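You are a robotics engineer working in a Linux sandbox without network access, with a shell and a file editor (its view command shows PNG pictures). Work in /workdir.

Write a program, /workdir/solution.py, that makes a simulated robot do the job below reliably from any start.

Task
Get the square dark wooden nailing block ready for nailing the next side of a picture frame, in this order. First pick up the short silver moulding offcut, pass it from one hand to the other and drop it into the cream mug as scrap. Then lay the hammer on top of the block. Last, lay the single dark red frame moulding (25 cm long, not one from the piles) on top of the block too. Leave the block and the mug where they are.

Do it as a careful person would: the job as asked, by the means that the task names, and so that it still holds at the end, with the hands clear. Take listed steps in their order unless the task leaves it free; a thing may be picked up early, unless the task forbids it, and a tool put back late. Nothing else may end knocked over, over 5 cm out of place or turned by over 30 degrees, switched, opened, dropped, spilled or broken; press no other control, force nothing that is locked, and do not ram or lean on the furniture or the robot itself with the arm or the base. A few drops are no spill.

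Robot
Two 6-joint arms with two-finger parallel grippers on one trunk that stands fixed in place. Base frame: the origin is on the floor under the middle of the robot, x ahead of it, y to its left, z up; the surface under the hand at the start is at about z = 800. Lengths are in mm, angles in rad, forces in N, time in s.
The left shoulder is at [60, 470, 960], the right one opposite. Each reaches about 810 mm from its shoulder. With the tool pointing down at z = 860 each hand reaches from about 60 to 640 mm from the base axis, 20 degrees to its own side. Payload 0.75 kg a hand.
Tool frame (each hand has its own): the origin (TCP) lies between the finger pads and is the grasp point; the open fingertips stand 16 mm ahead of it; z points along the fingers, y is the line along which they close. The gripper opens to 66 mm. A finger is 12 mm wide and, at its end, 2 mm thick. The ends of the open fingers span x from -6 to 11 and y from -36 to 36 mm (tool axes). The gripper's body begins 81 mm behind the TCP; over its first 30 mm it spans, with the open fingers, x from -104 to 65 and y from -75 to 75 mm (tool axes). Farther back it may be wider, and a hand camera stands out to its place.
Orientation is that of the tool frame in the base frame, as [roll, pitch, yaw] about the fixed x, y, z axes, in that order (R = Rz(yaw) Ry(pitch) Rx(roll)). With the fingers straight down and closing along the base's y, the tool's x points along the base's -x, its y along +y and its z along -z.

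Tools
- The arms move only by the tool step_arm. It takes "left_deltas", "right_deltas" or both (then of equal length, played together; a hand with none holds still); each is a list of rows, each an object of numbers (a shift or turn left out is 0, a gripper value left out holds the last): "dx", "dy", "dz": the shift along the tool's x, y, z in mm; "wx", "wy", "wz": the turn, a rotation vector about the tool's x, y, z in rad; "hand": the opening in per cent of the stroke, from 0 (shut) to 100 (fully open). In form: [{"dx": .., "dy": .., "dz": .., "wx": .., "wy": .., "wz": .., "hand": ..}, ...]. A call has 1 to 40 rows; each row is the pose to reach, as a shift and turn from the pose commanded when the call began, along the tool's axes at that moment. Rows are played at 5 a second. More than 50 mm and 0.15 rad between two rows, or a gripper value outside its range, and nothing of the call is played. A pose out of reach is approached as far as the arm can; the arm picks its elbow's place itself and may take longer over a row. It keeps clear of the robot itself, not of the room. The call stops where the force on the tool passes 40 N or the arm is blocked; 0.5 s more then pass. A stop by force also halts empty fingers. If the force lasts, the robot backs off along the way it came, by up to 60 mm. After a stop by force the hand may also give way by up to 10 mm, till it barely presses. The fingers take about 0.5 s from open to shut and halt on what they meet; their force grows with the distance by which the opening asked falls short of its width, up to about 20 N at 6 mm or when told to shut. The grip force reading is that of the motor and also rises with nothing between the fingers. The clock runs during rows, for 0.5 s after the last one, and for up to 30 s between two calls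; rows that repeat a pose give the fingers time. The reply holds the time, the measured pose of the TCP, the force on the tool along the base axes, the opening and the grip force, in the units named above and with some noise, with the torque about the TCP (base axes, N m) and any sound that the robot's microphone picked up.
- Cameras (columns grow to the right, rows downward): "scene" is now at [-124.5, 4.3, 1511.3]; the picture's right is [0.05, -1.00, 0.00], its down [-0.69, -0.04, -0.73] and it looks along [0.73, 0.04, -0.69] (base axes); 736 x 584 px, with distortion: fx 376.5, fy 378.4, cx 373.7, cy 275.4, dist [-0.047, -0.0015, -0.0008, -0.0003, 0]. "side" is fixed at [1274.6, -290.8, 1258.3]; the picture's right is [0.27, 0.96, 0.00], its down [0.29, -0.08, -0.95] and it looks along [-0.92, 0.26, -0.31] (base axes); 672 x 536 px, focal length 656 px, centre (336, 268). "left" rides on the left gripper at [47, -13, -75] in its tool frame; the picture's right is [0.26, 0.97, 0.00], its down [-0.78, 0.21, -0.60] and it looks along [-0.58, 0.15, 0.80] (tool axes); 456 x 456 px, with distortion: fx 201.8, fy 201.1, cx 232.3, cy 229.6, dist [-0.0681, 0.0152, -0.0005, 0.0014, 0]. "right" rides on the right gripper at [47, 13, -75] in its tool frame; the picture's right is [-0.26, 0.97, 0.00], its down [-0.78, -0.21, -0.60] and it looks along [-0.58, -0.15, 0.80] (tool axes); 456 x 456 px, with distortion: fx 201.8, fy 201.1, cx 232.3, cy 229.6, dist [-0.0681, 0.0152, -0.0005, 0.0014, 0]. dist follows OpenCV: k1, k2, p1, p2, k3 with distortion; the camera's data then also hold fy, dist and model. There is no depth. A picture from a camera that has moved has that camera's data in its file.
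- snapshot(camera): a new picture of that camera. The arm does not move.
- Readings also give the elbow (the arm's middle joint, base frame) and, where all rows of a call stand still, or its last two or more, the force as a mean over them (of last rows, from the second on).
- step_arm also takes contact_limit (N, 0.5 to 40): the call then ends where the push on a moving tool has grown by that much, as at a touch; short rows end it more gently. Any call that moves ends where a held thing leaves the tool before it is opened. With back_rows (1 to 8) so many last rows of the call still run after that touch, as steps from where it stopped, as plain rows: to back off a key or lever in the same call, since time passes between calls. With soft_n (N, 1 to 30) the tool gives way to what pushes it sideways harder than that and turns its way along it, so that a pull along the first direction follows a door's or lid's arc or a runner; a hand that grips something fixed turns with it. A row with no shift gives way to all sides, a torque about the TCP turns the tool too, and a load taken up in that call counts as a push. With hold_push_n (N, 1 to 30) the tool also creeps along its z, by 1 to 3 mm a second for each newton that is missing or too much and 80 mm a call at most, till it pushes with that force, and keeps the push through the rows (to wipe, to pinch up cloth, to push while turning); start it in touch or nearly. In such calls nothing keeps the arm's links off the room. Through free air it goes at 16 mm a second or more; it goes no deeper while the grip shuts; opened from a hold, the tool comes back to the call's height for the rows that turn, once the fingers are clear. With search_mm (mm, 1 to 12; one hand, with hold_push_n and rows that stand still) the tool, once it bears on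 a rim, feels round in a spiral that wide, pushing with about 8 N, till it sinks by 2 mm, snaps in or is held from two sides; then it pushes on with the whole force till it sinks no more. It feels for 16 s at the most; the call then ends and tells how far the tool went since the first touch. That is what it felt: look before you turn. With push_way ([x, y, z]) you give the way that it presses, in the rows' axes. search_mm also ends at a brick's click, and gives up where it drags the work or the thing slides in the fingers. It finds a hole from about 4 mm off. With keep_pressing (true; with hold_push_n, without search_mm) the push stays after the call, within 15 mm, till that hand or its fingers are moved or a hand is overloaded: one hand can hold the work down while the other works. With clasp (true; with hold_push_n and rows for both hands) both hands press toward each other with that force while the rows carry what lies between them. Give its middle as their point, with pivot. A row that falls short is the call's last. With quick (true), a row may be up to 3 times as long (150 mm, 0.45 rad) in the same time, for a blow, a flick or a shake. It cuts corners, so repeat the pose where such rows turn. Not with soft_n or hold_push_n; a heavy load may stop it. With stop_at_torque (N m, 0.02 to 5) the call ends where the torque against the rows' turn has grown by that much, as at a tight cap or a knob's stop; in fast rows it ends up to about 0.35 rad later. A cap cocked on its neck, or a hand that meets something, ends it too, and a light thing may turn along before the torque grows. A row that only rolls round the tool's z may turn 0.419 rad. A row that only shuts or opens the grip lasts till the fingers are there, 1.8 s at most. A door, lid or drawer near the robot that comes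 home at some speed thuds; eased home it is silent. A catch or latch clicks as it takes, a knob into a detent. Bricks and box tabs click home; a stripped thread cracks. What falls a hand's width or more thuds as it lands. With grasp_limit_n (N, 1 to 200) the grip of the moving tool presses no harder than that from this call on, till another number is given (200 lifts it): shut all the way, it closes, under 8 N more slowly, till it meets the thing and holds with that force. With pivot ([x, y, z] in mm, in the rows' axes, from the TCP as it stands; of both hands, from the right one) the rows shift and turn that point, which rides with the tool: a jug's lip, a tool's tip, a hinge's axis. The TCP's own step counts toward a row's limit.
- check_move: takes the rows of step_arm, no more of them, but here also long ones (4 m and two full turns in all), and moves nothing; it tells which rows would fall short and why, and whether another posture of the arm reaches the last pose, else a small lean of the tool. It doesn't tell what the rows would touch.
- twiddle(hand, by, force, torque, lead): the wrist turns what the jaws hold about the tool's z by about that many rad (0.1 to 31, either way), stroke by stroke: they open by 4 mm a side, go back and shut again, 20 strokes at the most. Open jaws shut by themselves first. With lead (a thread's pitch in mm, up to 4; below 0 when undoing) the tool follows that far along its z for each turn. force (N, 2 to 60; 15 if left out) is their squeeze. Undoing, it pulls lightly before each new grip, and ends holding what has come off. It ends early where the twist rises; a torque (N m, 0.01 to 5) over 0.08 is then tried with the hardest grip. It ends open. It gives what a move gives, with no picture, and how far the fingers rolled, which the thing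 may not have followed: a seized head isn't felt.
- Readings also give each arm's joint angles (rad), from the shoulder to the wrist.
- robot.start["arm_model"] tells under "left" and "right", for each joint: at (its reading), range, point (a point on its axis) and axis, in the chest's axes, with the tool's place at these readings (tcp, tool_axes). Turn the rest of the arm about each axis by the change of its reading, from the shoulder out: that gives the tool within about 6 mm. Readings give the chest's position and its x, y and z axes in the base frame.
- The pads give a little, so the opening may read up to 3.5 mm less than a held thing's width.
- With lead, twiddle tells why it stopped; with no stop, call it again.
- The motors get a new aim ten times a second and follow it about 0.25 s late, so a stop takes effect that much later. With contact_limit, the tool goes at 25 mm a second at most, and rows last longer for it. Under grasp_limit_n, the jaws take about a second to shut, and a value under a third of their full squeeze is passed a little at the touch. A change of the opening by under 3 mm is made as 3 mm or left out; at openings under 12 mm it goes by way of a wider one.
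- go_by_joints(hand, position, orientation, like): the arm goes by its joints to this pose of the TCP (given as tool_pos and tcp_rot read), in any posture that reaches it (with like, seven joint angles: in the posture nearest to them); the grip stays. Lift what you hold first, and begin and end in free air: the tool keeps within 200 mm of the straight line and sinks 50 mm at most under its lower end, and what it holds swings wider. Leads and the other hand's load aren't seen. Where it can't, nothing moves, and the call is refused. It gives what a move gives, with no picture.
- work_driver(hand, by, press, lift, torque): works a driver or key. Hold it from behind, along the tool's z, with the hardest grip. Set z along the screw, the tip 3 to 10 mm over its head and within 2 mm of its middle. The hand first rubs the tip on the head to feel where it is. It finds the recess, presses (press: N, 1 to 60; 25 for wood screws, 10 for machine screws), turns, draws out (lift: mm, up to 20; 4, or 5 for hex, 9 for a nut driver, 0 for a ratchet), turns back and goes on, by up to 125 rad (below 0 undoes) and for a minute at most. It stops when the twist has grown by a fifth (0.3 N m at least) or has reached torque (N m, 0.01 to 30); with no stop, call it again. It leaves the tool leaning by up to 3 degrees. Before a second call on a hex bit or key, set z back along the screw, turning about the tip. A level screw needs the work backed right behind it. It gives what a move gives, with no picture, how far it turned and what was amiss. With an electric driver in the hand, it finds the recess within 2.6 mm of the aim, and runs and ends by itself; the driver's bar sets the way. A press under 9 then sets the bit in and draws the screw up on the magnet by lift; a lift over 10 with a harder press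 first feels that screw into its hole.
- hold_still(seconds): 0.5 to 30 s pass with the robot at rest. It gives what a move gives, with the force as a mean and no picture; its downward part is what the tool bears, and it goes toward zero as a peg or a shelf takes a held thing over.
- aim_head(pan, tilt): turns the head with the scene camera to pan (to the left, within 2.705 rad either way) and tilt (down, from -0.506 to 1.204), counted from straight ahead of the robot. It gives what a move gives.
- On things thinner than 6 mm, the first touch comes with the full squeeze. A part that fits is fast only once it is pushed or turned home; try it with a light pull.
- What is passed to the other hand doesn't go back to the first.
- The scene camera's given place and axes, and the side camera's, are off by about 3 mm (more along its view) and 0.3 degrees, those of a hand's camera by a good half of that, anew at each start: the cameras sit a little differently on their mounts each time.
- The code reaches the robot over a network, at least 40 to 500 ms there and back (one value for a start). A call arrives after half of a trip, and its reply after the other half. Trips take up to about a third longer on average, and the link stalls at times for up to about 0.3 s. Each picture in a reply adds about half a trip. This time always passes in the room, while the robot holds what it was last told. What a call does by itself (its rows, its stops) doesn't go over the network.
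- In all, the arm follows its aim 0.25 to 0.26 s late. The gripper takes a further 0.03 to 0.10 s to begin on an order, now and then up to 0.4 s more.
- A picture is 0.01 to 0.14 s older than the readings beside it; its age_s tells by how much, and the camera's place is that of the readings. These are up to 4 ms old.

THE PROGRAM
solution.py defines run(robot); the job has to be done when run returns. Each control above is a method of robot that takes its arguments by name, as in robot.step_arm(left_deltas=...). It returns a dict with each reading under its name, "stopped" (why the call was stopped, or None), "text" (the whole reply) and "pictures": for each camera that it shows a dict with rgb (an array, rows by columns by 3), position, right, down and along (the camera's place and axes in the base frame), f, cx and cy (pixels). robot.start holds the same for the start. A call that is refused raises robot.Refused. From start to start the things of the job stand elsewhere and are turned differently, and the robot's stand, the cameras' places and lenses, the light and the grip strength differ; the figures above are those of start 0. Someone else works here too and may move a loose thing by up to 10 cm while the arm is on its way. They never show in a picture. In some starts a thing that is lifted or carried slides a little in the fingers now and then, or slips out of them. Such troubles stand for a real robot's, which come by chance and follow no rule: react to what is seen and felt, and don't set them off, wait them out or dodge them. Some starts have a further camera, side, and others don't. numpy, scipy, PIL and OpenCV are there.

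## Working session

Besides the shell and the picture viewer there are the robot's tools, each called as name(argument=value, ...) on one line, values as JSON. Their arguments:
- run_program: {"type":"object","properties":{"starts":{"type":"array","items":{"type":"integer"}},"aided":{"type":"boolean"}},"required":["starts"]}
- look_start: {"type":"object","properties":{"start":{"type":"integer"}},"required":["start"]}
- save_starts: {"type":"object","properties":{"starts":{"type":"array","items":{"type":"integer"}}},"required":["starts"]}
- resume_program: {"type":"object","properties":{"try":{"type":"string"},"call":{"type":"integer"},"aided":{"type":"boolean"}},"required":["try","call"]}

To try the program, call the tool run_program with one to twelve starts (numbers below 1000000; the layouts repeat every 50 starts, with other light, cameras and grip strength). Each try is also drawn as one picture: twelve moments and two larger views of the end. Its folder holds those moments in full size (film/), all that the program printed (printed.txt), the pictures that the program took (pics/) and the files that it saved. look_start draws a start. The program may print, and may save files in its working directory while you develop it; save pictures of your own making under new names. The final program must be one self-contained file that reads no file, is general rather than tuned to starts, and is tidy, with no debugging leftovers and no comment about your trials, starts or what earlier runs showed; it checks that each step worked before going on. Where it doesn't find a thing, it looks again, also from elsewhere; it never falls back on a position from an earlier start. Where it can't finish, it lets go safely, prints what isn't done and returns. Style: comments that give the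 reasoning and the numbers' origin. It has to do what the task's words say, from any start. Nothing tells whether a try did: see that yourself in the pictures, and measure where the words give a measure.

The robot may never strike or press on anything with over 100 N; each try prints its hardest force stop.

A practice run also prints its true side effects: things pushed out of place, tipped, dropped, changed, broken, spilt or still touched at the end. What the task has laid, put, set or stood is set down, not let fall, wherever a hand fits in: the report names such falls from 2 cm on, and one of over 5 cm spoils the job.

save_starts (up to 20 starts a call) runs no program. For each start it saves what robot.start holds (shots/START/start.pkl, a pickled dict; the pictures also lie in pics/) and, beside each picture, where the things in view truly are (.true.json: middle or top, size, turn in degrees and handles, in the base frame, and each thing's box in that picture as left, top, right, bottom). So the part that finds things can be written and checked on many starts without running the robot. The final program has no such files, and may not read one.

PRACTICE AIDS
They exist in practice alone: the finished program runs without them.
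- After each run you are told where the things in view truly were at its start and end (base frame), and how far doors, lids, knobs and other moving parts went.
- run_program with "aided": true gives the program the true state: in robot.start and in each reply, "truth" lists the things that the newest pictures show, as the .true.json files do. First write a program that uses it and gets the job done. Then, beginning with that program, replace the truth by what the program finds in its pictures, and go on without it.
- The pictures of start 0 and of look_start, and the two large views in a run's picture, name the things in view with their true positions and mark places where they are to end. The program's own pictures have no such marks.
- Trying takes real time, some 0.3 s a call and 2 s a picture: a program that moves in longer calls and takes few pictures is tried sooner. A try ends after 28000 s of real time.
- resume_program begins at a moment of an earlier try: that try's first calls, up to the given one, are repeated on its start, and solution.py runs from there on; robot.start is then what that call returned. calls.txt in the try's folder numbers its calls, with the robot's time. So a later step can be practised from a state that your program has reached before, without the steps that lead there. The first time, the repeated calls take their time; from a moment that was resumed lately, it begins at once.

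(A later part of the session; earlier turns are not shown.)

```bash
cd /workdir && cat p/g_job.py
```

```text
# --------------------------------------------------------------------------------------------------- job

TRIES = 6
# The giving fingers close behind the offcut's middle, yet on its 40 mm long lip; the taking fingers come over
# the other end and keep their tips some 15 mm clear of them.
GIVER_BEHIND, TAKER_AHEAD = 13.0, 26.0


class Job:
    def __init__(self, robot):
        self.bench = Bench()
        self.rig = Rig(robot, self.bench)
        self.found = None    # what the last survey found; None once the hands have been at work since
        self.first = None    # the first scene picture, and where the sticks lay in it
        self.empty_mug = None    # the colours of its inside
        self.passed = self.scrapped = False
        self.delivered = set()    # what a hand has let go of, on purpose, where it belongs

    # ---- looking

    def survey(self):
        """Finds everything in the scene picture, with the hands out of the way."""
        self.withdraw()
        self.rig.call('aim_head', pan=0.0, tilt=0.8)
        view, found = self.rig.view('scene'), set()
        if self.first:
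            view.compare(*self.first)
        for shape in (BLOCK, MUG):
            if not self.bench.locate(view, shape):
                self.look_around(shape)
            if shape is MUG and self.passed and self.bench.locate_across_mug(view):
                found.add(OFFCUT)
            self.bench.mask(view, shape)
        self.scrapped = self.mug_has_changed(view) and OFFCUT not in found
        if self.scrapped:
            self.bench.where.pop(OFFCUT, None)
        for stick in (MOULDING, HAMMER) if self.scrapped or OFFCUT in found else (MOULDING, HAMMER, OFFCUT):
            if self.bench.locate(view, stick):
                self.bench.mask(view, stick)
                found.add(stick)
        self.found = found
        if not self.first and len(found) == 3:
            self.first = view, {stick: self.bench.where[stick] for stick in found}

    def mug_has_changed(self, view):
        """The offcut and its shadow change most of what shows of the mug's inside; grain changes next to none."""
        mouth = box(steps(30, 2), steps(30, 2), (0,))
        inside = view.colours(self.bench.where[MUG].apply(mouth[np.linalg.norm(mouth, axis=1) < 30]))
        if not self.passed:
            self.empty_mug = inside
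        return np.mean(np.abs(inside - self.empty_mug).max(axis=1) > 0.12) > 0.25

    def other_views(self):
        """Views from elsewhere, each with the region to search: the head turned, then each hand from above."""
        self.rig.move({arm: arm.park.shifted((-100, 60 * arm.outward, 30)) for arm in self.rig.arms})
        for pan in (0.3, -0.3):
            self.rig.call('aim_head', pan=pan, tilt=0.9)
            yield self.rig.view('scene'), WORK_AREA
        for arm, x in product(self.rig.arms, (300, 420, 540)):
            self.rig.move({other: other.park for other in self.rig.arms} |
                          {arm: Pose([x, 250 * arm.outward, 1020], tool_axes(0))})
            yield self.rig.view(arm.side), (arm.pose.p + (40, 0, 0), (160, 280))

    def look_around(self, shape):
        for view, region in self.other_views():
            if shape is not BLOCK:
                self.bench.mask(view, BLOCK)
            if self.bench.locate(view, shape, region):
                return self.withdraw()
        raise Lost(f'the {shape.name} is nowhere to be seen')

    def look_at_stick(self, arm, stick, pose):
        """The stick's pose as the hand's camera has it, that is, with the error of this hand's readings."""
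        view, pivot, across = self.rig.view(arm.side), pose.apply(stick.balance), heading(pose.yaw + np.pi / 2)
        view.on_block[:] = self.bench.depth_on_block(pivot) > 0
        fits = []
        for rest in stick.rests:
            # The hand leans by some degrees from its reading, which shows as a slope of the stick.
            poses = [stick.rolled(pose, rest).turned(turn('z', yaw) @ spin(slope * across), pivot)
                     for yaw in steps(0.3, 0.07) for slope in steps(0.08, 0.08)]
            for found in view.search(stick, poses, box(steps(45, 5), steps(45, 5), (0,)), 4, keep=5):
                fit = view.refine(stick, found, (8, 8, 4, 0.05, 0.05, 0.1), 7, stick.balance)
                # Long edges fit as well anywhere along their length, so the nearer of two like fits is taken.
                doubt = 0.002 * np.linalg.norm(fit.pose.apply(stick.balance) - pivot) + 0.1 * (rest is not stick.rest(pose))
                fits.append(fit._replace(score=fit.score - doubt))
        fit = best_of(fits)
        if fit.seen < 0.25 or fit.quality < self.bench.least_quality(view, stick, pose) - 0.22:
            raise Setback(f'the {stick.name} is not where it was seen')
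        # Height and slope are better known from what it rests on than from one picture.
        shift = (fit.pose.apply(stick.balance) - pivot) * (1, 1, 0)
        return stick.rolled(pose, stick.rest(fit.pose)).turned(turn('z', fit.pose.yaw - pose.yaw), pivot).shifted(shift)

    def look_at_offer(self, giver, taker, pose, anchor, span):
        """The offered offcut's pose as the taking hand sees it, or None.

        End-on the offcut is small, so it is first found together with the fingers that hold it, then alone, as it
        may have slid in them. Only the place is taken over: the turns are too weakly seen.
        """
        view, axes = self.rig.view(taker.side), taker.pose.R
        fingers = [giver.held.inv().apply(part) for part in finger_parts(giver.width, FINGER)]
        with_fingers = Shape('offer', OFFCUT.parts + fingers, OFFCUT.colour)
        fit = Fit(pose, 0, 0, 0)
        for shape, shifts, reach in ((with_fingers, box(steps(span, 4), steps(span, 4), steps(30, 10)), 3.0),
                                     (OFFCUT, box(steps(9, 1.5), steps(6, 1.5), steps(20, 4)), 1.5)):
            poses = [fit.pose.turned(spin(axes @ tilt), fit.pose.apply(anchor)) for tilt in box(*[steps(0.11, 0.11)] * 3)]
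            fit = best_of(view.refine(shape, found, (15, 15, 15, 0.15, 0.15, 0.15), 1.33 * reach, anchor)
                          for found in view.search(shape, poses, shifts @ axes.T, reach))
        return pose.shifted(fit.pose.apply(anchor) - pose.apply(anchor)) if fit.quality > 0.5 else None

    def look_at_load(self, arm):
        """Corrects the offcut's pose in the hand, where it can only have slid and swung."""
        view, pads = self.rig.view(arm.side), np.array([PAD_X, 0, FINGERTIP / 2])
        view.pose = arm.pose.inv() @ view.pose    # for the fit, the tool's frame is the base
        poses = [arm.held.turned(turn('y', swing), pads) for swing in steps(0.35, 0.05)]
        fits = [view.refine(HELD_OFFCUT, found, (4, 1, 4, 0.03, 0.1, 0.03), 3, found.inv().apply(pads)) for found in
                [arm.held] + view.search(HELD_OFFCUT, poses, box(steps(12, 2), (0,), steps(12, 4)), 1.5, keep=8)]
        ends = [(-OFFCUT.half, 0, 0), (OFFCUT.half, 0, 0)]
        fit = best_of(fit._replace(score=fit.score - 0.003 * np.linalg.norm(fit.pose.apply(ends) - arm.held.apply(ends)))
                      for fit in fits)
        if fit.seen > 0.3 and fit.quality > 0.75:
            arm.held = fit.pose

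    def look_at_mug(self, arm):
        """Notes the mug's place as the hand's camera has it; returns whether it shows."""
        view, mug = self.rig.view(arm.side), self.bench.where[MUG]
        view.hide([box((-54, 54), (-18, 18), (-12, 12))], arm.pose @ arm.held)
        fit = best_of(view.refine(MUG, found, (8, 8, 4, 0.04, 0.04, 0.01), 5)
                      for found in view.search(MUG, [mug], box(steps(130, 2.5), steps(130, 2.5), (0,)), 2, keep=3))
        if fit.seen < 0.3 or fit.quality < 0.8:
            return False
        self.bench.where[MUG] = flat([*fit.pose.p[:2], MUG_RIM], 0)
        return True

    # ---- handling

    def withdraw(self):
        """Sets down what a hand still holds, then takes both hands up and aside."""
        for arm in self.rig.arms:
            if arm.load:
                beneath = (arm.pose @ arm.held).apply(arm.load.spine) * (1, 1, 0) + TABLE * UP
                if self.bench.gap_to_mug(beneath).min() < 20:
                    self.carry(arm, Pose([*arm.origin.p[:2], arm.pose.p[2]], arm.origin.R))
                arm.sink(arm.pose.raised(TABLE - arm.pose.p[2]))
                self.bench.where[arm.load] = arm.pose @ arm.held
            if arm.width < 35:
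                arm.release()
        low = [arm for arm in self.rig.arms if arm.pose.p[2] < MUG_RIM + 60]
        if low:    # together, as they may be close to each other
            rise = MUG_RIM + 70 - min(arm.pose.p[2] for arm in low)
            self.rig.move({arm: arm.pose.raised(rise) for arm in low}, 14)
        self.rig.move({arm: arm.park for arm in self.rig.arms}, opening=STROKE)

    def pick(self, arm, stick, grip):
        """Comes down on the stick, looking at each stage, since it may be moved meanwhile; then grips it."""
        pose = self.bench.where[stick]
        arm.check_reach(grip.tool(stick, pose))
        self.bench.tried.append((stick, pose.p, grip))
        # Lower than 35 mm the fingers hide the hammer's head.
        for height in (140, 70, 35) if stick is HAMMER else (140, 65, 25, 8):
            first, above = height > 100, grip.tool(stick, pose).raised(height)
            arm.move(above, 25 if first else 12, opening=stick.opening)
            if height < 50:
                arm.settle(above)
            last, pose = pose, self.look_at_stick(arm, stick, pose)
            along, across, _ = flat(last.apply(stick.balance), last.yaw).inv().apply(pose.apply(stick.balance))
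            if abs(along) > 40 or abs(across) > (30 if first else 15):    # more than the hand's error explains
                raise Setback(f'the {stick.name} has been moved')
            if stick is MOULDING:    # the hand sees only its far end, ever more aslant, so the survey is as good
                pose = pose.shifted(-(0.5 if first else 1) * along * last.R[:, 0])
        tool = grip.tool(stick, pose)
        arm.settle(tool.raised(8))
        # Under what leans or lies across the mug, there is nothing to touch.
        floor = tool.raised(-20 if is_level(pose) and pose.p[2] < MUG_RIM else -5)
        arm.sink(floor)
        self.bench.carried.add(stick)
        if abs(grip.roll) > 0.1:    # closing lifts the lower tip of a rolled hand, so the hand follows it down
            arm.fingers(stick.rest(pose).width + 7)
            arm.sink(floor)
        arm.fingers(0)
        rest = min([stick.rest(pose)] + stick.rests, key=lambda rest: abs(rest.width - arm.width))
        if not arm.grips(rest.width):
            raise Setback(f'the fingers did not close on the {stick.name} as planned')
        # Closing centres the stick between the pads; only along its length does the hand's true place count.
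        slide = (arm.pose.p - tool.p) @ pose.R[:, 0] * pose.R[:, 0]
        arm.take_load(stick, tool.shifted(slide).inv() @ stick.rolled(pose, rest))
        lowest = pose.apply(stick.spine)[:, 2].min() - 4
        lifted = arm.pose.raised(max(BLOCK_TOP + CARRY - lowest, 30))
        arm.move(lifted, 10)
        arm.settle(lifted)

    def hand_over(self, giver, taker):
        """Offers the offcut over the free table before the block, its free end sloping up toward the taker."""
        for sideways in (40, 0, 80):    # another try gets another background
            offer = Pose(self.bench.where[BLOCK].p + (-215, sideways * giver.outward, 65),
                         tool_axes(-giver.outward * np.pi / 2, np.radians(50)))
            giver.move(offer)
            giver.settle(offer)
            held = self.take_over(giver, taker)
            if held:
                giver.release(20)
                self.passed = True
                taker.take_load(OFFCUT, held)
                giver.move(giver.pose.backed(70), 12)
                return
            taker.release(30)
            taker.move(taker.pose.backed(110), 12)
        giver.move(Pose(offer.p, tool_axes(offer.yaw + np.pi)))
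        raise Setback('the hands did not meet')

    def take_over(self, giver, taker):
        """Brings the taker end-on over the offcut and shuts it; gives the offcut's pose in it, or None."""
        pose = giver.pose @ giver.held
        free_end = -np.sign(giver.held.R[0, 0])
        on_edge = giver.load_width < 23
        # The taker closes crosswise to the giver. On a mitred end, its pads keep toward the long outer face.
        width = FACE_UP.width if on_edge else ON_EDGE.width
        anchor = np.array([free_end * TAKER_AHEAD, 0 if on_edge else -4, 0])
        z = -free_end * pose.R[:, 0]
        y = unit(np.cross(z, (-1, 0, 0)))    # its camera is toward the robot, where it has room and sees the table
        axes = np.c_[np.cross(y, z), y, z]

        def tool():
            return Pose(pose.apply(anchor) - PAD_X * axes[:, 0], axes)

        taker.move(tool().backed(140), opening=width + 35)
        for distance, span in ((75, 36), (45, 24), (15, 12)):
            taker.move(tool().backed(distance), 12)
            taker.settle(tool().backed(distance))
            seen = self.look_at_offer(giver, taker, pose, anchor, span)
            if seen is None and distance == 45:
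                return None
            pose = seen or pose
            taker.settle(tool().backed(distance))
        taker.move(tool(), 8)
        taker.settle(tool())
        taker.fingers(0)
        return tool().inv() @ pose if taker.grips(width) else None

    def drop_into_mug(self, arm):
        """Hangs the offcut straight down, dips it most of the way into the mug and lets go."""
        def over_mug(yaw, height):
            lead = arm.held.R[:, 0] * np.sign(arm.held.R[2, 0])
            axes = tool_axes(yaw, np.arctan2(lead[0], lead[2]))
            # The mitre's tip goes in first, so the aim is shifted a little toward it.
            return Pose(self.bench.where[MUG].p + height * UP - axes @ (arm.held.apply([0, -3, 0]) + OFFCUT.half * lead), axes)

        for attempt in range(3):
            self.look_at_load(arm)    # away from the mug, against whose inside it hardly shows
            yaw = min(steps(np.pi, 0.1), key=lambda yaw: posture_cost(arm, over_mug(yaw, 30)))
            aside = Pose([*arm.pose.p[:2], over_mug(yaw, 35).p[2]], over_mug(yaw, 35).R)
            arm.move(aside, 14)
            arm.move(over_mug(yaw, 25 + 30 * attempt))    # from higher up, the camera sees more
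            before = self.bench.where[MUG]
            if self.look_at_mug(arm):
                arm.move(over_mug(yaw, 25), 14)
                arm.settle(over_mug(yaw, 25))
                if np.linalg.norm(self.bench.where[MUG].p - before.p) > 10 and self.look_at_mug(arm):
                    arm.settle(over_mug(yaw, 25))
                arm.sink(over_mug(yaw, -65), 20)
                if arm.pose.p[2] < over_mug(yaw, -40).p[2]:    # otherwise it has met the rim
                    arm.release(16)
                    self.delivered.add(OFFCUT)
                    arm.move(arm.pose.raised(90), 12)
                    return
                arm.move(over_mug(yaw, 45), 12)
            arm.move(aside)
        raise Setback('the offcut did not go into the mug')

    def scrap_offcut(self):
        mug = self.bench.where[MUG]
        taker, giver = sorted(self.rig.arms, key=lambda arm: np.linalg.norm(arm.shoulder - mug.p))
        # It does not go back to the first hand. Picked up again at a slant, it can still be hung into the mug.
        arm, pitches = (taker, PITCHES[-3:]) if self.passed else (giver, PITCHES)
        plan = self.plan_within_reach(OFFCUT, lambda: cheapest(pick_options(self.bench, arm, OFFCUT, pitches, GIVER_BEHIND)))
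        self.pick(arm, OFFCUT, plan.grip)
        if not self.passed:
            self.hand_over(giver, taker)
            giver.move(giver.park, opening=STROKE)
        self.drop_into_mug(taker)

    def carry(self, arm, goal):
        """Takes the load straight to goal, or over the top if the hand or the load would come near the mug."""
        def gap(tool):
            centres, radii = arm.balls(tool, arm.width)
            spine = (tool @ arm.held).apply(arm.load.spine)
            return min((self.bench.gap_to_mug(centres) - radii).min(), self.bench.gap_to_mug(spine).min() - 9)

        if min(map(gap, arm.path(arm.pose, goal, 20))) < min(20, gap(arm.pose) - 2, gap(goal) - 2):
            detour = MUG_RIM + 35 - BLOCK_TOP - CARRY
            arm.move(arm.pose.raised(detour), 12)
            arm.move(goal.raised(detour), 18)
        arm.move(goal, 18)

    def pull_closer(self, arm, stick):
        _, tool, opening, drag = plan_pull(self.bench, arm, stick)
        arm.check_reach(tool)
        pose = self.bench.where[stick]
        for height in (140, 60):
            arm.move(tool.raised(height), 25 if height > 100 else 12, opening)
            last, pose = pose, self.look_at_stick(arm, stick, pose)
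            tool = tool.turned(turn('z', pose.yaw - last.yaw), last.p).shifted((pose.p - last.p) * (1, 1, 0))
        arm.move(tool.raised(25), 12)
        arm.settle(tool.raised(25))
        arm.sink(tool.raised(-20))
        arm.fingers(0)
        arm.move(arm.pose.shifted(drag), 10)
        arm.fingers(opening)
        arm.move(arm.pose.backed(-8).raised(70), 12)

    def plan_within_reach(self, stick, planner):
        """A hand that leans far sideways for reach holds badly, so what lies that far out is first drawn closer."""
        for pulls_left in (2, 1, 0):
            plan, pose = planner(), self.bench.where[stick]
            mild = plan.grip._replace(roll=np.clip(plan.grip.roll, -0.2, 0.2))
            if plan.arm.stretch(mild.tool(stick, pose)) < MAX_STRETCH or not pulls_left or not is_level(pose):
                return plan
            self.pull_closer(plan.arm, stick)
            self.survey()
            self.found = None

    def lay_on_block(self, stick):
        _, arm, grip, release, place = self.plan_within_reach(stick, lambda: plan_transfer(self.bench, self.rig.arms, stick))
        self.pick(arm, stick, grip)
        self.carry(arm, release.above(stick, place))
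        # The block is loose too. Partly hidden, it is less exactly found, so only a clear shift counts.
        block, view = self.bench.where[BLOCK], self.rig.view('scene')
        view.hide(stick.parts, arm.pose @ arm.held)
        if self.bench.locate(view, BLOCK) and np.linalg.norm(self.bench.where[BLOCK].p - block.p) > 20:
            place = self.bench.where[BLOCK] @ block.inv() @ place
            self.carry(arm, release.above(stick, place))
        arm.settle(release.above(stick, place))
        tool = release.tool(stick, place)
        arm.move(tool.raised(12), 8)
        arm.sink(tool.raised(-20))
        arm.release()
        self.bench.where[stick] = place
        self.delivered.add(stick)
        arm.move(arm.pose.raised(70), 12)

    # ---- the steps, each until it holds

    def is_done(self, stick):
        if self.found is None:
            self.survey()
        if stick is OFFCUT and self.scrapped:
            return True
        if stick not in self.found:
            self.look_around(stick)
            self.found.add(stick)
        # What has only fallen onto the block is taken up again and set down.
        return stick is not OFFCUT and stick in self.delivered and self.bench.lies_on_block(stick)

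    def see_through(self, stick):
        """Returns whether the stick is where it belongs."""
        for tries_left in range(TRIES, -1, -1):
            try:
                if self.is_done(stick):
                    return True
                if tries_left:
                    self.found = None
                    self.delivered.discard(stick)
                    if stick is OFFCUT:
                        self.scrap_offcut()
                    else:
                        self.lay_on_block(stick)
            except Setback as setback:
                print(f'Setback: {setback}.')
            except Lost as lost:
                print(f'{lost}.'.capitalize())
                if stick in self.delivered:
                    print(f'The {stick.name} was let go of in its place, but no picture confirms that it is there.')
                return stick in self.delivered
        return False


def run(robot):
    job = Job(robot)
    # The hammer comes up once more, as laying the moulding must not have pushed it off.
    todo = [(OFFCUT, 'the offcut from hand to hand and into the mug'), (HAMMER, 'the hammer onto the block'),
            (MOULDING, 'the moulding onto the block'), (HAMMER, 'the last check of the hammer')]
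    while todo and job.see_through(todo[0][0]):
        todo.pop(0)
    for _ in range(2):
        try:
            job.withdraw()
            break
        except Setback as setback:
            print(f'The hands are not clear: {setback}.')
    print('Not done: ' + '; '.join(what for _, what in todo) + '.' if todo else 'Done.')
```

```bash
cd /workdir && cat p/a_head.py p/b_things.py p/c_seeing.py
```

```text
"""Gets the nailing block ready: the offcut goes from hand to hand into the mug, then the hammer and
the red moulding are laid on the block.

Things are found by fitting their outlines to the scene picture. The hands truly lie a centimetre or two
from where they are read, so every grip, the hand-over and the drop are corrected with the camera of the hand
that does them, and heights are found by touch. Each step is checked and, if need be, done again from
wherever the thing then lies. Lengths are in mm and angles in rad, in the base frame unless said otherwise.
"""
from collections import namedtuple
from itertools import product

import cv2
import numpy as np
from scipy.optimize import linprog
from scipy.spatial import cKDTree
from scipy.spatial.transform import Rotation


class Setback(Exception):
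    """A step went wrong and is worth another try."""


class Lost(Exception):
    """A thing shows in no view."""


# ---------------------------------------------------------------------------------------------- geometry

UP = np.array([0.0, 0.0, 1.0])
FINGERS_DOWN = np.diag([-1.0, 1.0, -1.0])


class Pose:
    """A frame: its origin p and its axes, the columns of R."""

    def __init__(self, p, R):
        self.p, self.R = np.asarray(p, float), R

    def __matmul__(self, other):
        return Pose(self.p + self.R @ other.p, self.R @ other.R)

    def inv(self):
        return Pose(-self.R.T @ self.p, self.R.T)

    def apply(self, points):
        return np.asarray(points, float) @ self.R.T + self.p

    def shifted(self, by):
        return Pose(self.p + by, self.R)

    def raised(self, height):
        return self.shifted(height * UP)

    def backed(self, distance):
        return self.shifted(-distance * self.R[:, 2])

    def turned(self, R, pivot):
        return Pose(pivot + R @ (self.p - pivot), R @ self.R)

    @property
    def yaw(self):
        return np.arctan2(self.R[1, 0], self.R[0, 0])


def turn(axis, angle):
    return Rotation.from_euler(axis, angle).as_matrix()


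def spin(vector):
    return Rotation.from_rotvec(vector).as_matrix()


def flat(point, yaw):
    return Pose(point, turn('z', yaw))


def tool_axes(yaw, pitch=0.0, roll=0.0):
    """Fingers down and closing across the heading yaw; pitch swings their tips toward that heading."""
    return turn('z', yaw) @ turn('x', roll) @ turn('y', -pitch) @ FINGERS_DOWN


def is_level(pose):
    """Whether one of the frame's axes is upright, within 3 degrees."""
    return np.abs(pose.R[2]).max() > np.cos(0.05)


def heading(yaw):
    return np.array([np.cos(yaw), np.sin(yaw), 0.0])


def wrap(angle):
    return (angle + np.pi) % (2 * np.pi) - np.pi


def unit(v):
    return v / np.maximum(np.linalg.norm(v, axis=-1, keepdims=True), 1e-9)


def excess(value, limit):
    return np.maximum(value - limit, 0)


def steps(limit, step):
    """Evenly spaced values from -limit to limit."""
    return step * np.arange(-(limit // step), limit // step + 1)


def box(xs, ys, zs):
    """All combinations of the coordinates: the corners of a box, or a grid."""
    return np.stack(np.meshgrid(xs, ys, zs), -1).reshape(-1, 3).astype(float)


def ring(radius, z, count=24):
    return np.array([radius * heading(a) + z * UP for a in np.linspace(0, 2 * np.pi, count, endpoint=False)])


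# ------------------------------------------------------------------------------------------------ things
# Sizes are those of the things themselves, in their own frames.

TABLE = 800.0
BLOCK_HEIGHT, BLOCK_HALF_WIDTH = 30.0, 100.0
BLOCK_NEAR, BLOCK_FENCE, BLOCK_FAR = -115.0, 118.0, 133.0    # the top's near edge and its fence, 7 mm high
BLOCK_TOP = TABLE + BLOCK_HEIGHT
MUG_RADIUS, MUG_HEIGHT, MUG_HANDLE = 39.0, 95.0, 38.0
MUG_RIM = TABLE + MUG_HEIGHT

# A way to lie still: the roll about the length, the height of the middle, the width that the fingers read.
Rest = namedtuple('Rest', 'roll height width')


class Shape:
    """A thing as convex parts.

    Its colours are weights for log red, green and blue under which it is darker than the table and than the
    block's top. Differences of logarithms do not depend on a camera's brightness or colour cast.
    """

    def __init__(self, name, parts, colour, colour_on_block=None):
        self.name, self.parts = name, parts
        self.colour, self.colour_on_block = np.float32(colour), np.float32(colour_on_block or colour)


class Stick(Shape):
    """A long thing along x that is gripped across, near its balance; spine points stand in for its bulk."""

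    def __init__(self, name, parts, colour, colour_on_block, rests, balance=0.0, bulges=()):
        super().__init__(name, parts, colour, colour_on_block)
        self.rests, self.balance = rests, np.array([balance, 0, 0])
        self.opening = rests[0].width + 29    # leaves each finger more than the error after a close look
        self.half = max(part[:, 0].max() for part in parts)
        self.spine = np.vstack([box(np.linspace(-1, 1, 17) * (self.half - 5), (-6, 6), (-6, 6)), *bulges])

    def rest(self, pose):
        roll = np.arctan2(pose.R[2, 1], pose.R[2, 2])
        return min(self.rests, key=lambda rest: abs(wrap(rest.roll - roll)))

    def rolled(self, pose, rest):
        """The same place and heading, but lying another way."""
        now = self.rest(pose)
        return Pose(pose.p + (rest.height - now.height) * UP, pose.R @ turn('x', rest.roll - now.roll))


def moulding_parts(length):
    """The body and the lip of a 30 x 18 mm profile; both ends are mitred, so the outer face (-y) is longest."""
    profiles = ([(-15, -9), (-15, 7.5), (-13, 9), (-4, 8.5), (5, 6.5), (9, 5), (9, -9)],
                [(5, -1.5), (5, 6.5), (9, 5), (15, 1.5), (15, -1.5)])
    return [np.array([(end * (length / 2 - 15 - y), y, z) for y, z in profile for end in (-1, 1)])
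            for profile in profiles]


def hammer_parts():
    """The head, with the peen toward +y, and the oval handle."""
    head = np.vstack([box((-110, -89), (-40.5, 15), (-10.5, 10.5)), box((-101, -98), (46.5,), (-10.5, 10.5))])
    ovals = [np.c_[np.full(12, x), ring(1, 0, 12)[:, :2] * radii]
             for x, radii in ((-117, (8, 6.5)), (113, (12, 10)), (117, (9, 7)))]
    return [head, np.vstack(ovals)]


FACE_UP, ON_EDGE, FACE_DOWN = Rest(0.0, 9.0, 29.0), Rest(np.pi / 2, 15.0, 17.0), Rest(np.pi, 9.0, 29.0)
# Silver is less red and bluer than wood, the red moulding is dark in green, and the hammer's handle is darker
# than the table but only less red than the block. The hammer balances just behind its head.
OFFCUT = Stick('silver offcut', moulding_parts(100), (1, 0, -0.7), None, [FACE_UP, ON_EDGE, FACE_DOWN])
HELD_OFFCUT = Shape(OFFCUT.name, OFFCUT.parts, (0.8, 0, -0.2))    # held up, its sides mirror the table's hue
MOULDING = Stick('red moulding', moulding_parts(251), (-0.3, 0.8, 0), None, [FACE_UP, ON_EDGE, FACE_DOWN])
HAMMER = Stick('hammer', hammer_parts(), (0, 0, 0.6), (3, -3, 0), [Rest(0.0, 10.5, 17.0), Rest(np.pi, 10.5, 17.0)],
               balance=-75.0, bulges=[box((-106, -93), (-38, -20, 20, 42), (0,))])
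# The mug is found by its shaded mouth within the bright rim; the block's origin is the middle of its top.
MUG = Shape('mug', [ring(35.5, 0)], (0, 0, 1))
BLOCK = Shape('block', [box((BLOCK_NEAR, BLOCK_FAR), (-BLOCK_HALF_WIDTH, BLOCK_HALF_WIDTH), (-BLOCK_HEIGHT, 0)),
                        box((BLOCK_FENCE, BLOCK_FAR), (-BLOCK_HALF_WIDTH, BLOCK_HALF_WIDTH), (0, 7))], (0, 0, 0.6))

# A finger in sections: z, least and greatest x, and y outward from its pad, in the tool's frame. The second
# outline is generous and includes the knuckle, to mask a hand's own fingers in its camera.
FINGER = [[(16, -1.5, 8, 0.5, 2.5), (-30, -9.5, 14.5, 0.5, 21)]]
FINGER_MASK = [[(18, -3, 10, -1, 3), (-45, -15, 19, -1, 29), (-100, -18, 21, -2, 60)],
               [(-32, -14, 19, 14, 60), (-50, -14, 27, 12, 62), (-100, -14, 30, 12, 62)]]


def finger_parts(opening, outlines):
    return [np.vstack([box((x0, x1), side * (opening / 2 + np.array([y0, y1])), (z,)) for z, x0, x1, y0, y1 in sections])
            for sections in outlines for side in (-1, 1)]


# ------------------------------------------------------------------------------------------------ seeing

def silhouette(part, eye):
    """The corners, edges and outward normals of a convex part's outline as seen from eye."""
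    rays = unit(part - eye)
    widest = np.unravel_index(np.argmin(rays @ rays.T), (len(rays), len(rays)))
    ahead = unit(rays[widest[0]] + rays[widest[1]])
    across = np.linalg.svd(ahead[None])[2][1:]
    drawn = 1000 * rays @ across.T / np.maximum(rays @ ahead, 0.01)[:, None]
    corners = part[cv2.convexHull(drawn.astype(np.float32), returnPoints=False).ravel()]
    edges = np.roll(corners, -1, 0) - corners
    normals = unit(np.cross(edges, corners - eye))
    return corners, edges, normals * np.sign(np.sum(normals * (corners - part.mean(axis=0))))


def outline(parts, eye, count):
    """Points and normals on the joint outline of the parts, evenly spread as seen from eye."""
    hulls = [silhouette(part, eye) for part in parts]
    corners, edges, normals = (np.vstack(column) for column in zip(*hulls))
    ends = np.cumsum(np.linalg.norm(unit(corners + edges - eye) - unit(corners - eye), axis=1))
    places = np.interp((np.arange(count) + 0.5) / count * ends[-1], np.r_[0, ends], np.arange(len(ends) + 1))
    index, share = places.astype(int), places % 1
    near, far = (np.linalg.norm(points - eye, axis=1)[index] for points in (corners, corners + edges))
    share = share * near / (share * near + (1 - share) * far)    # undoes the foreshortening along an edge
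    points, normals = corners[index] + share[:, None] * edges[index], normals[index]
    covered = np.any([((points + normals - eye) @ hull[2].T < 0).all(axis=1) for hull in hulls], axis=0)
    return points[~covered], normals[~covered]


def sample(image, pixels):
    return cv2.remap(image, pixels.astype(np.float32), None, cv2.INTER_LINEAR, borderValue=np.nan)


def soften(contrast):
    """Levels contrasts off, so that a whole faint outline beats a few stark edges."""
    return contrast / (np.abs(contrast) + 0.1)


# quality: the share of the outline in view that shows as an edge; seen: the share in view; score ranks fits.
Fit = namedtuple('Fit', 'pose quality seen score')


class View:
    """A picture with its camera, and masks for what is hidden, what is the block's top and what may be a stick."""

    def __init__(self, picture):
        u, _, vt = np.linalg.svd(np.array([picture['right'], picture['down'], picture['along']], float).T)
        self.pose = Pose(picture['position'], u @ vt)
        self.focal = (picture['f'], picture.get('fy', picture['f']))
        self.centre = (picture['cx'], picture['cy'])
        self.dist = [float(k) for k in picture.get('dist', np.zeros(5))]
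        self.log = np.log(cv2.GaussianBlur(picture['rgb'].astype(np.float32), (0, 0), 0.7) + 10)    # +10 tames grain
        self.hidden = np.pad(np.zeros(np.subtract(self.log.shape[:2], 4), bool), 2, constant_values=True)
        self.on_block = np.zeros_like(self.hidden)
        self.likely = None

    def pixels(self, points):
        """Projects points given in the camera's frame, with OpenCV's distortion."""
        depth = np.maximum(points[..., 2], 1.0)
        x, y = points[..., 0] / depth, points[..., 1] / depth
        r2 = np.minimum(x * x + y * y, 4.0)    # the polynomial holds only within the picture
        k1, k2, p1, p2, k3 = self.dist
        radial = 1 + r2 * (k1 + r2 * (k2 + r2 * k3)) + 2 * (p1 * y + p2 * x)
        return np.stack([(x * radial + p2 * r2) * self.focal[0] + self.centre[0],
                         (y * radial + p1 * r2) * self.focal[1] + self.centre[1]], -1)

    def project(self, points):
        return self.pixels((points - self.pose.p) @ self.pose.R)

    def colours(self, points):
        return sample(self.log, self.project(points)[None])[0]

    def pixel_size(self, point):
        return np.linalg.norm(point - self.pose.p) / self.focal[0]

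    def mask(self, parts, pose):
        mask = np.zeros(self.hidden.shape, np.uint8)
        for part in parts:
            corners, edges, _ = silhouette(pose.apply(part), self.pose.p)
            points = corners[:, None] + np.linspace(0, 1, 12, endpoint=False)[:, None] * edges[:, None]
            cv2.fillPoly(mask, [np.clip(self.project(points.reshape(-1, 3)), -4000, 4000).round().astype(np.int32)], 1)
        return mask > 0

    def hide(self, parts, pose):
        self.hidden |= self.mask(parts, pose)

    def hide_balls(self, centres, radii):
        rows, columns = np.indices(self.hidden.shape)
        for centre, (x, y), radius in zip(centres, self.project(centres), radii):
            self.hidden |= np.hypot(columns - x, rows - y) < radius / self.pixel_size(centre)

    def mark_block(self, block, seam=7.0):
        """Tells the block's top from the table, and hides its sides and fence, whose edges would mislead."""
        inner, outer = BLOCK_HALF_WIDTH - seam, BLOCK_HALF_WIDTH + seam
        self.on_block = self.mask([box((BLOCK_NEAR + seam, BLOCK_FENCE - seam), (-inner, inner), (0,))], block)
        whole = box((BLOCK_NEAR - seam, BLOCK_FAR + seam), (-outer, outer), (-BLOCK_HEIGHT, 7))
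        self.hidden |= self.mask([whole], block) & ~self.on_block

    def compare(self, first, places):
        """A stick can only be where it lay in the first picture or where the picture has changed since.

        The head comes back to its aim only within a few pixels, so the first picture is shifted into line, and a
        shade counts as new only if no neighbouring pixel had it.
        """
        size, around = self.hidden.shape[::-1], np.ones((5, 5))
        (x, y), _ = cv2.phaseCorrelate(first.log.mean(axis=2), self.log.mean(axis=2), cv2.createHanningWindow(size, cv2.CV_32F))
        before = cv2.warpAffine(first.log, np.float32([[1, 0, x], [0, 1, y]]), size)
        change = np.maximum(self.log - cv2.dilate(before, around), cv2.erode(before, around) - self.log)
        likely = (change.max(axis=2) > 0.08) & ~self.hidden
        for stick, pose in places.items():
            likely |= self.mask(stick.parts, pose)
        self.likely = cv2.dilate(likely.astype(np.float32), np.ones((7, 7)))

    def is_likely(self, points):
        return np.ones(len(points), bool) if self.likely is None else sample(self.likely, self.project(points)[None])[0] > 0

    def shades(self, shape, blur=0.01):
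        """The picture weighted so that the shape is dark; NaN where hidden."""
        on_table, on_block = (cv2.GaussianBlur(self.log @ colour, (0, 0), blur)
                              for colour in (shape.colour, shape.colour_on_block))
        return np.where(self.hidden, np.nan, np.where(self.on_block, on_block, on_table)).astype(np.float32)

    def outline(self, shape, pose, count):
        return outline(shape.parts, pose.inv().apply(self.pose.p), count)

    def search(self, shape, poses, shifts, reach, keep=6):
        """Tries each pose at each shift, comparing the shades at reach inside and outside the outline.

        Returns the best few that differ from each other.
        """
        image = self.shades(shape, 0.4 * reach / self.pixel_size(poses[0].p))
        moves = (shifts @ self.pose.R).astype(np.float32)[:, None]
        found = []
        for pose in poses:
            points, normals = self.outline(shape, pose, 56)
            pairs = (self.pose.inv() @ pose).apply(np.vstack([points - reach * normals, points + reach * normals]))
            inside, outside = np.hsplit(sample(image, self.pixels(moves + pairs.astype(np.float32))), 2)
            scores = np.nan_to_num(soften(outside - inside), nan=0.25).mean(axis=1)    # hidden: neither for nor against
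            for _ in range(3):
                best = np.argmax(scores)
                found.append((scores[best], pose.shifted(shifts[best])))
                scores[np.linalg.norm(shifts - shifts[best], axis=1) < 25] = -1
        kept = []
        for _, pose in sorted(found, key=lambda item: -item[0]):
            if all(np.linalg.norm(pose.p - other.p) > 15 or np.trace(pose.R.T @ other.R) < 2.9 for other in kept):
                kept.append(pose)
                if len(kept) == keep:
                    break
        return kept

    def refine(self, shape, start, spread, reach, anchor=(0, 0, 0)):
        """Draws the outline to the nearest edges within reach, by robust least squares.

        spread is how far the pose may plausibly be off: three shifts, and three turns about the anchor.
        """
        image, pivot, spread = self.shades(shape), start.apply(anchor), np.array(spread, float)
        pixel = self.pixel_size(pivot)

        def posed(change):
            return start.turned(spin(change[3:] * spread[3:]), pivot).shifted(change[:3] * spread[:3])

        def edges(pose, offsets):
            points, normals = self.outline(shape, pose, 200)
            at = self.project(pose.apply(points))
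            tangents = np.cross(normals, unit(points - pose.inv().apply(self.pose.p)))
            outward = unit((self.project(pose.apply(points + 0.5 * tangents)) - at)[:, ::-1] * (1, -1))
            outward *= np.sign(np.sum(outward * (self.project(pose.apply(points + 0.5 * normals)) - at), 1))[:, None]
            lines, step = at[:, None] + offsets[:, None] * outward[:, None], 1.3 * outward[:, None]
            return points, at, outward, sample(image, lines + step) - sample(image, lines - step)

        change = np.zeros(6)
        for span in np.maximum(reach / pixel * np.array([1, 1, 0.7, 0.5, 0.3, 0.2]), 2.0):
            offsets = steps(span, 0.33)
            points, at, outward, contrast = edges(posed(change), offsets)
            strength = soften(np.nan_to_num(contrast) / 2) * (1 - 0.3 * (offsets / span) ** 2)
            gaps = offsets[strength.argmax(axis=1)]
            trust = np.maximum(strength.max(axis=1), 0) * ~np.isnan(contrast[:, len(offsets) // 2])
            slopes = np.array([np.sum((self.project(posed(change + nudge).apply(points)) - at) * outward, 1) / 0.02
                               for nudge in 0.02 * np.eye(6)]).T
            step = np.zeros(6)
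            for _ in range(6):
                weights = 0.3 * trust / (1 + ((gaps - slopes @ step) / (0.3 * span)) ** 2)
                step = np.linalg.solve(slopes.T * weights @ slopes + np.eye(6), slopes.T @ (weights * gaps) - change)
            change += step
        contrast = edges(posed(change), np.array([-1, 0, 1]) * max(0.7, 0.6 / pixel))[3].max(axis=1)
        seen, contrast = np.mean(~np.isnan(contrast)), contrast[~np.isnan(contrast)]
        if len(contrast) < 12:
            return Fit(start, 0.0, 0.0, 0.0)
        quality = np.clip(contrast / 0.12, -1, 1).mean()    # a step of 12 % is well above grain and wood figure
        score = seen * (quality + 0.3 * soften(contrast).mean()) + 0.6 * (1 - seen) - 0.002 * change @ change
        return Fit(posed(change), quality, seen, score)


def best_of(fits):
    return max(fits, key=lambda fit: fit.score)
```

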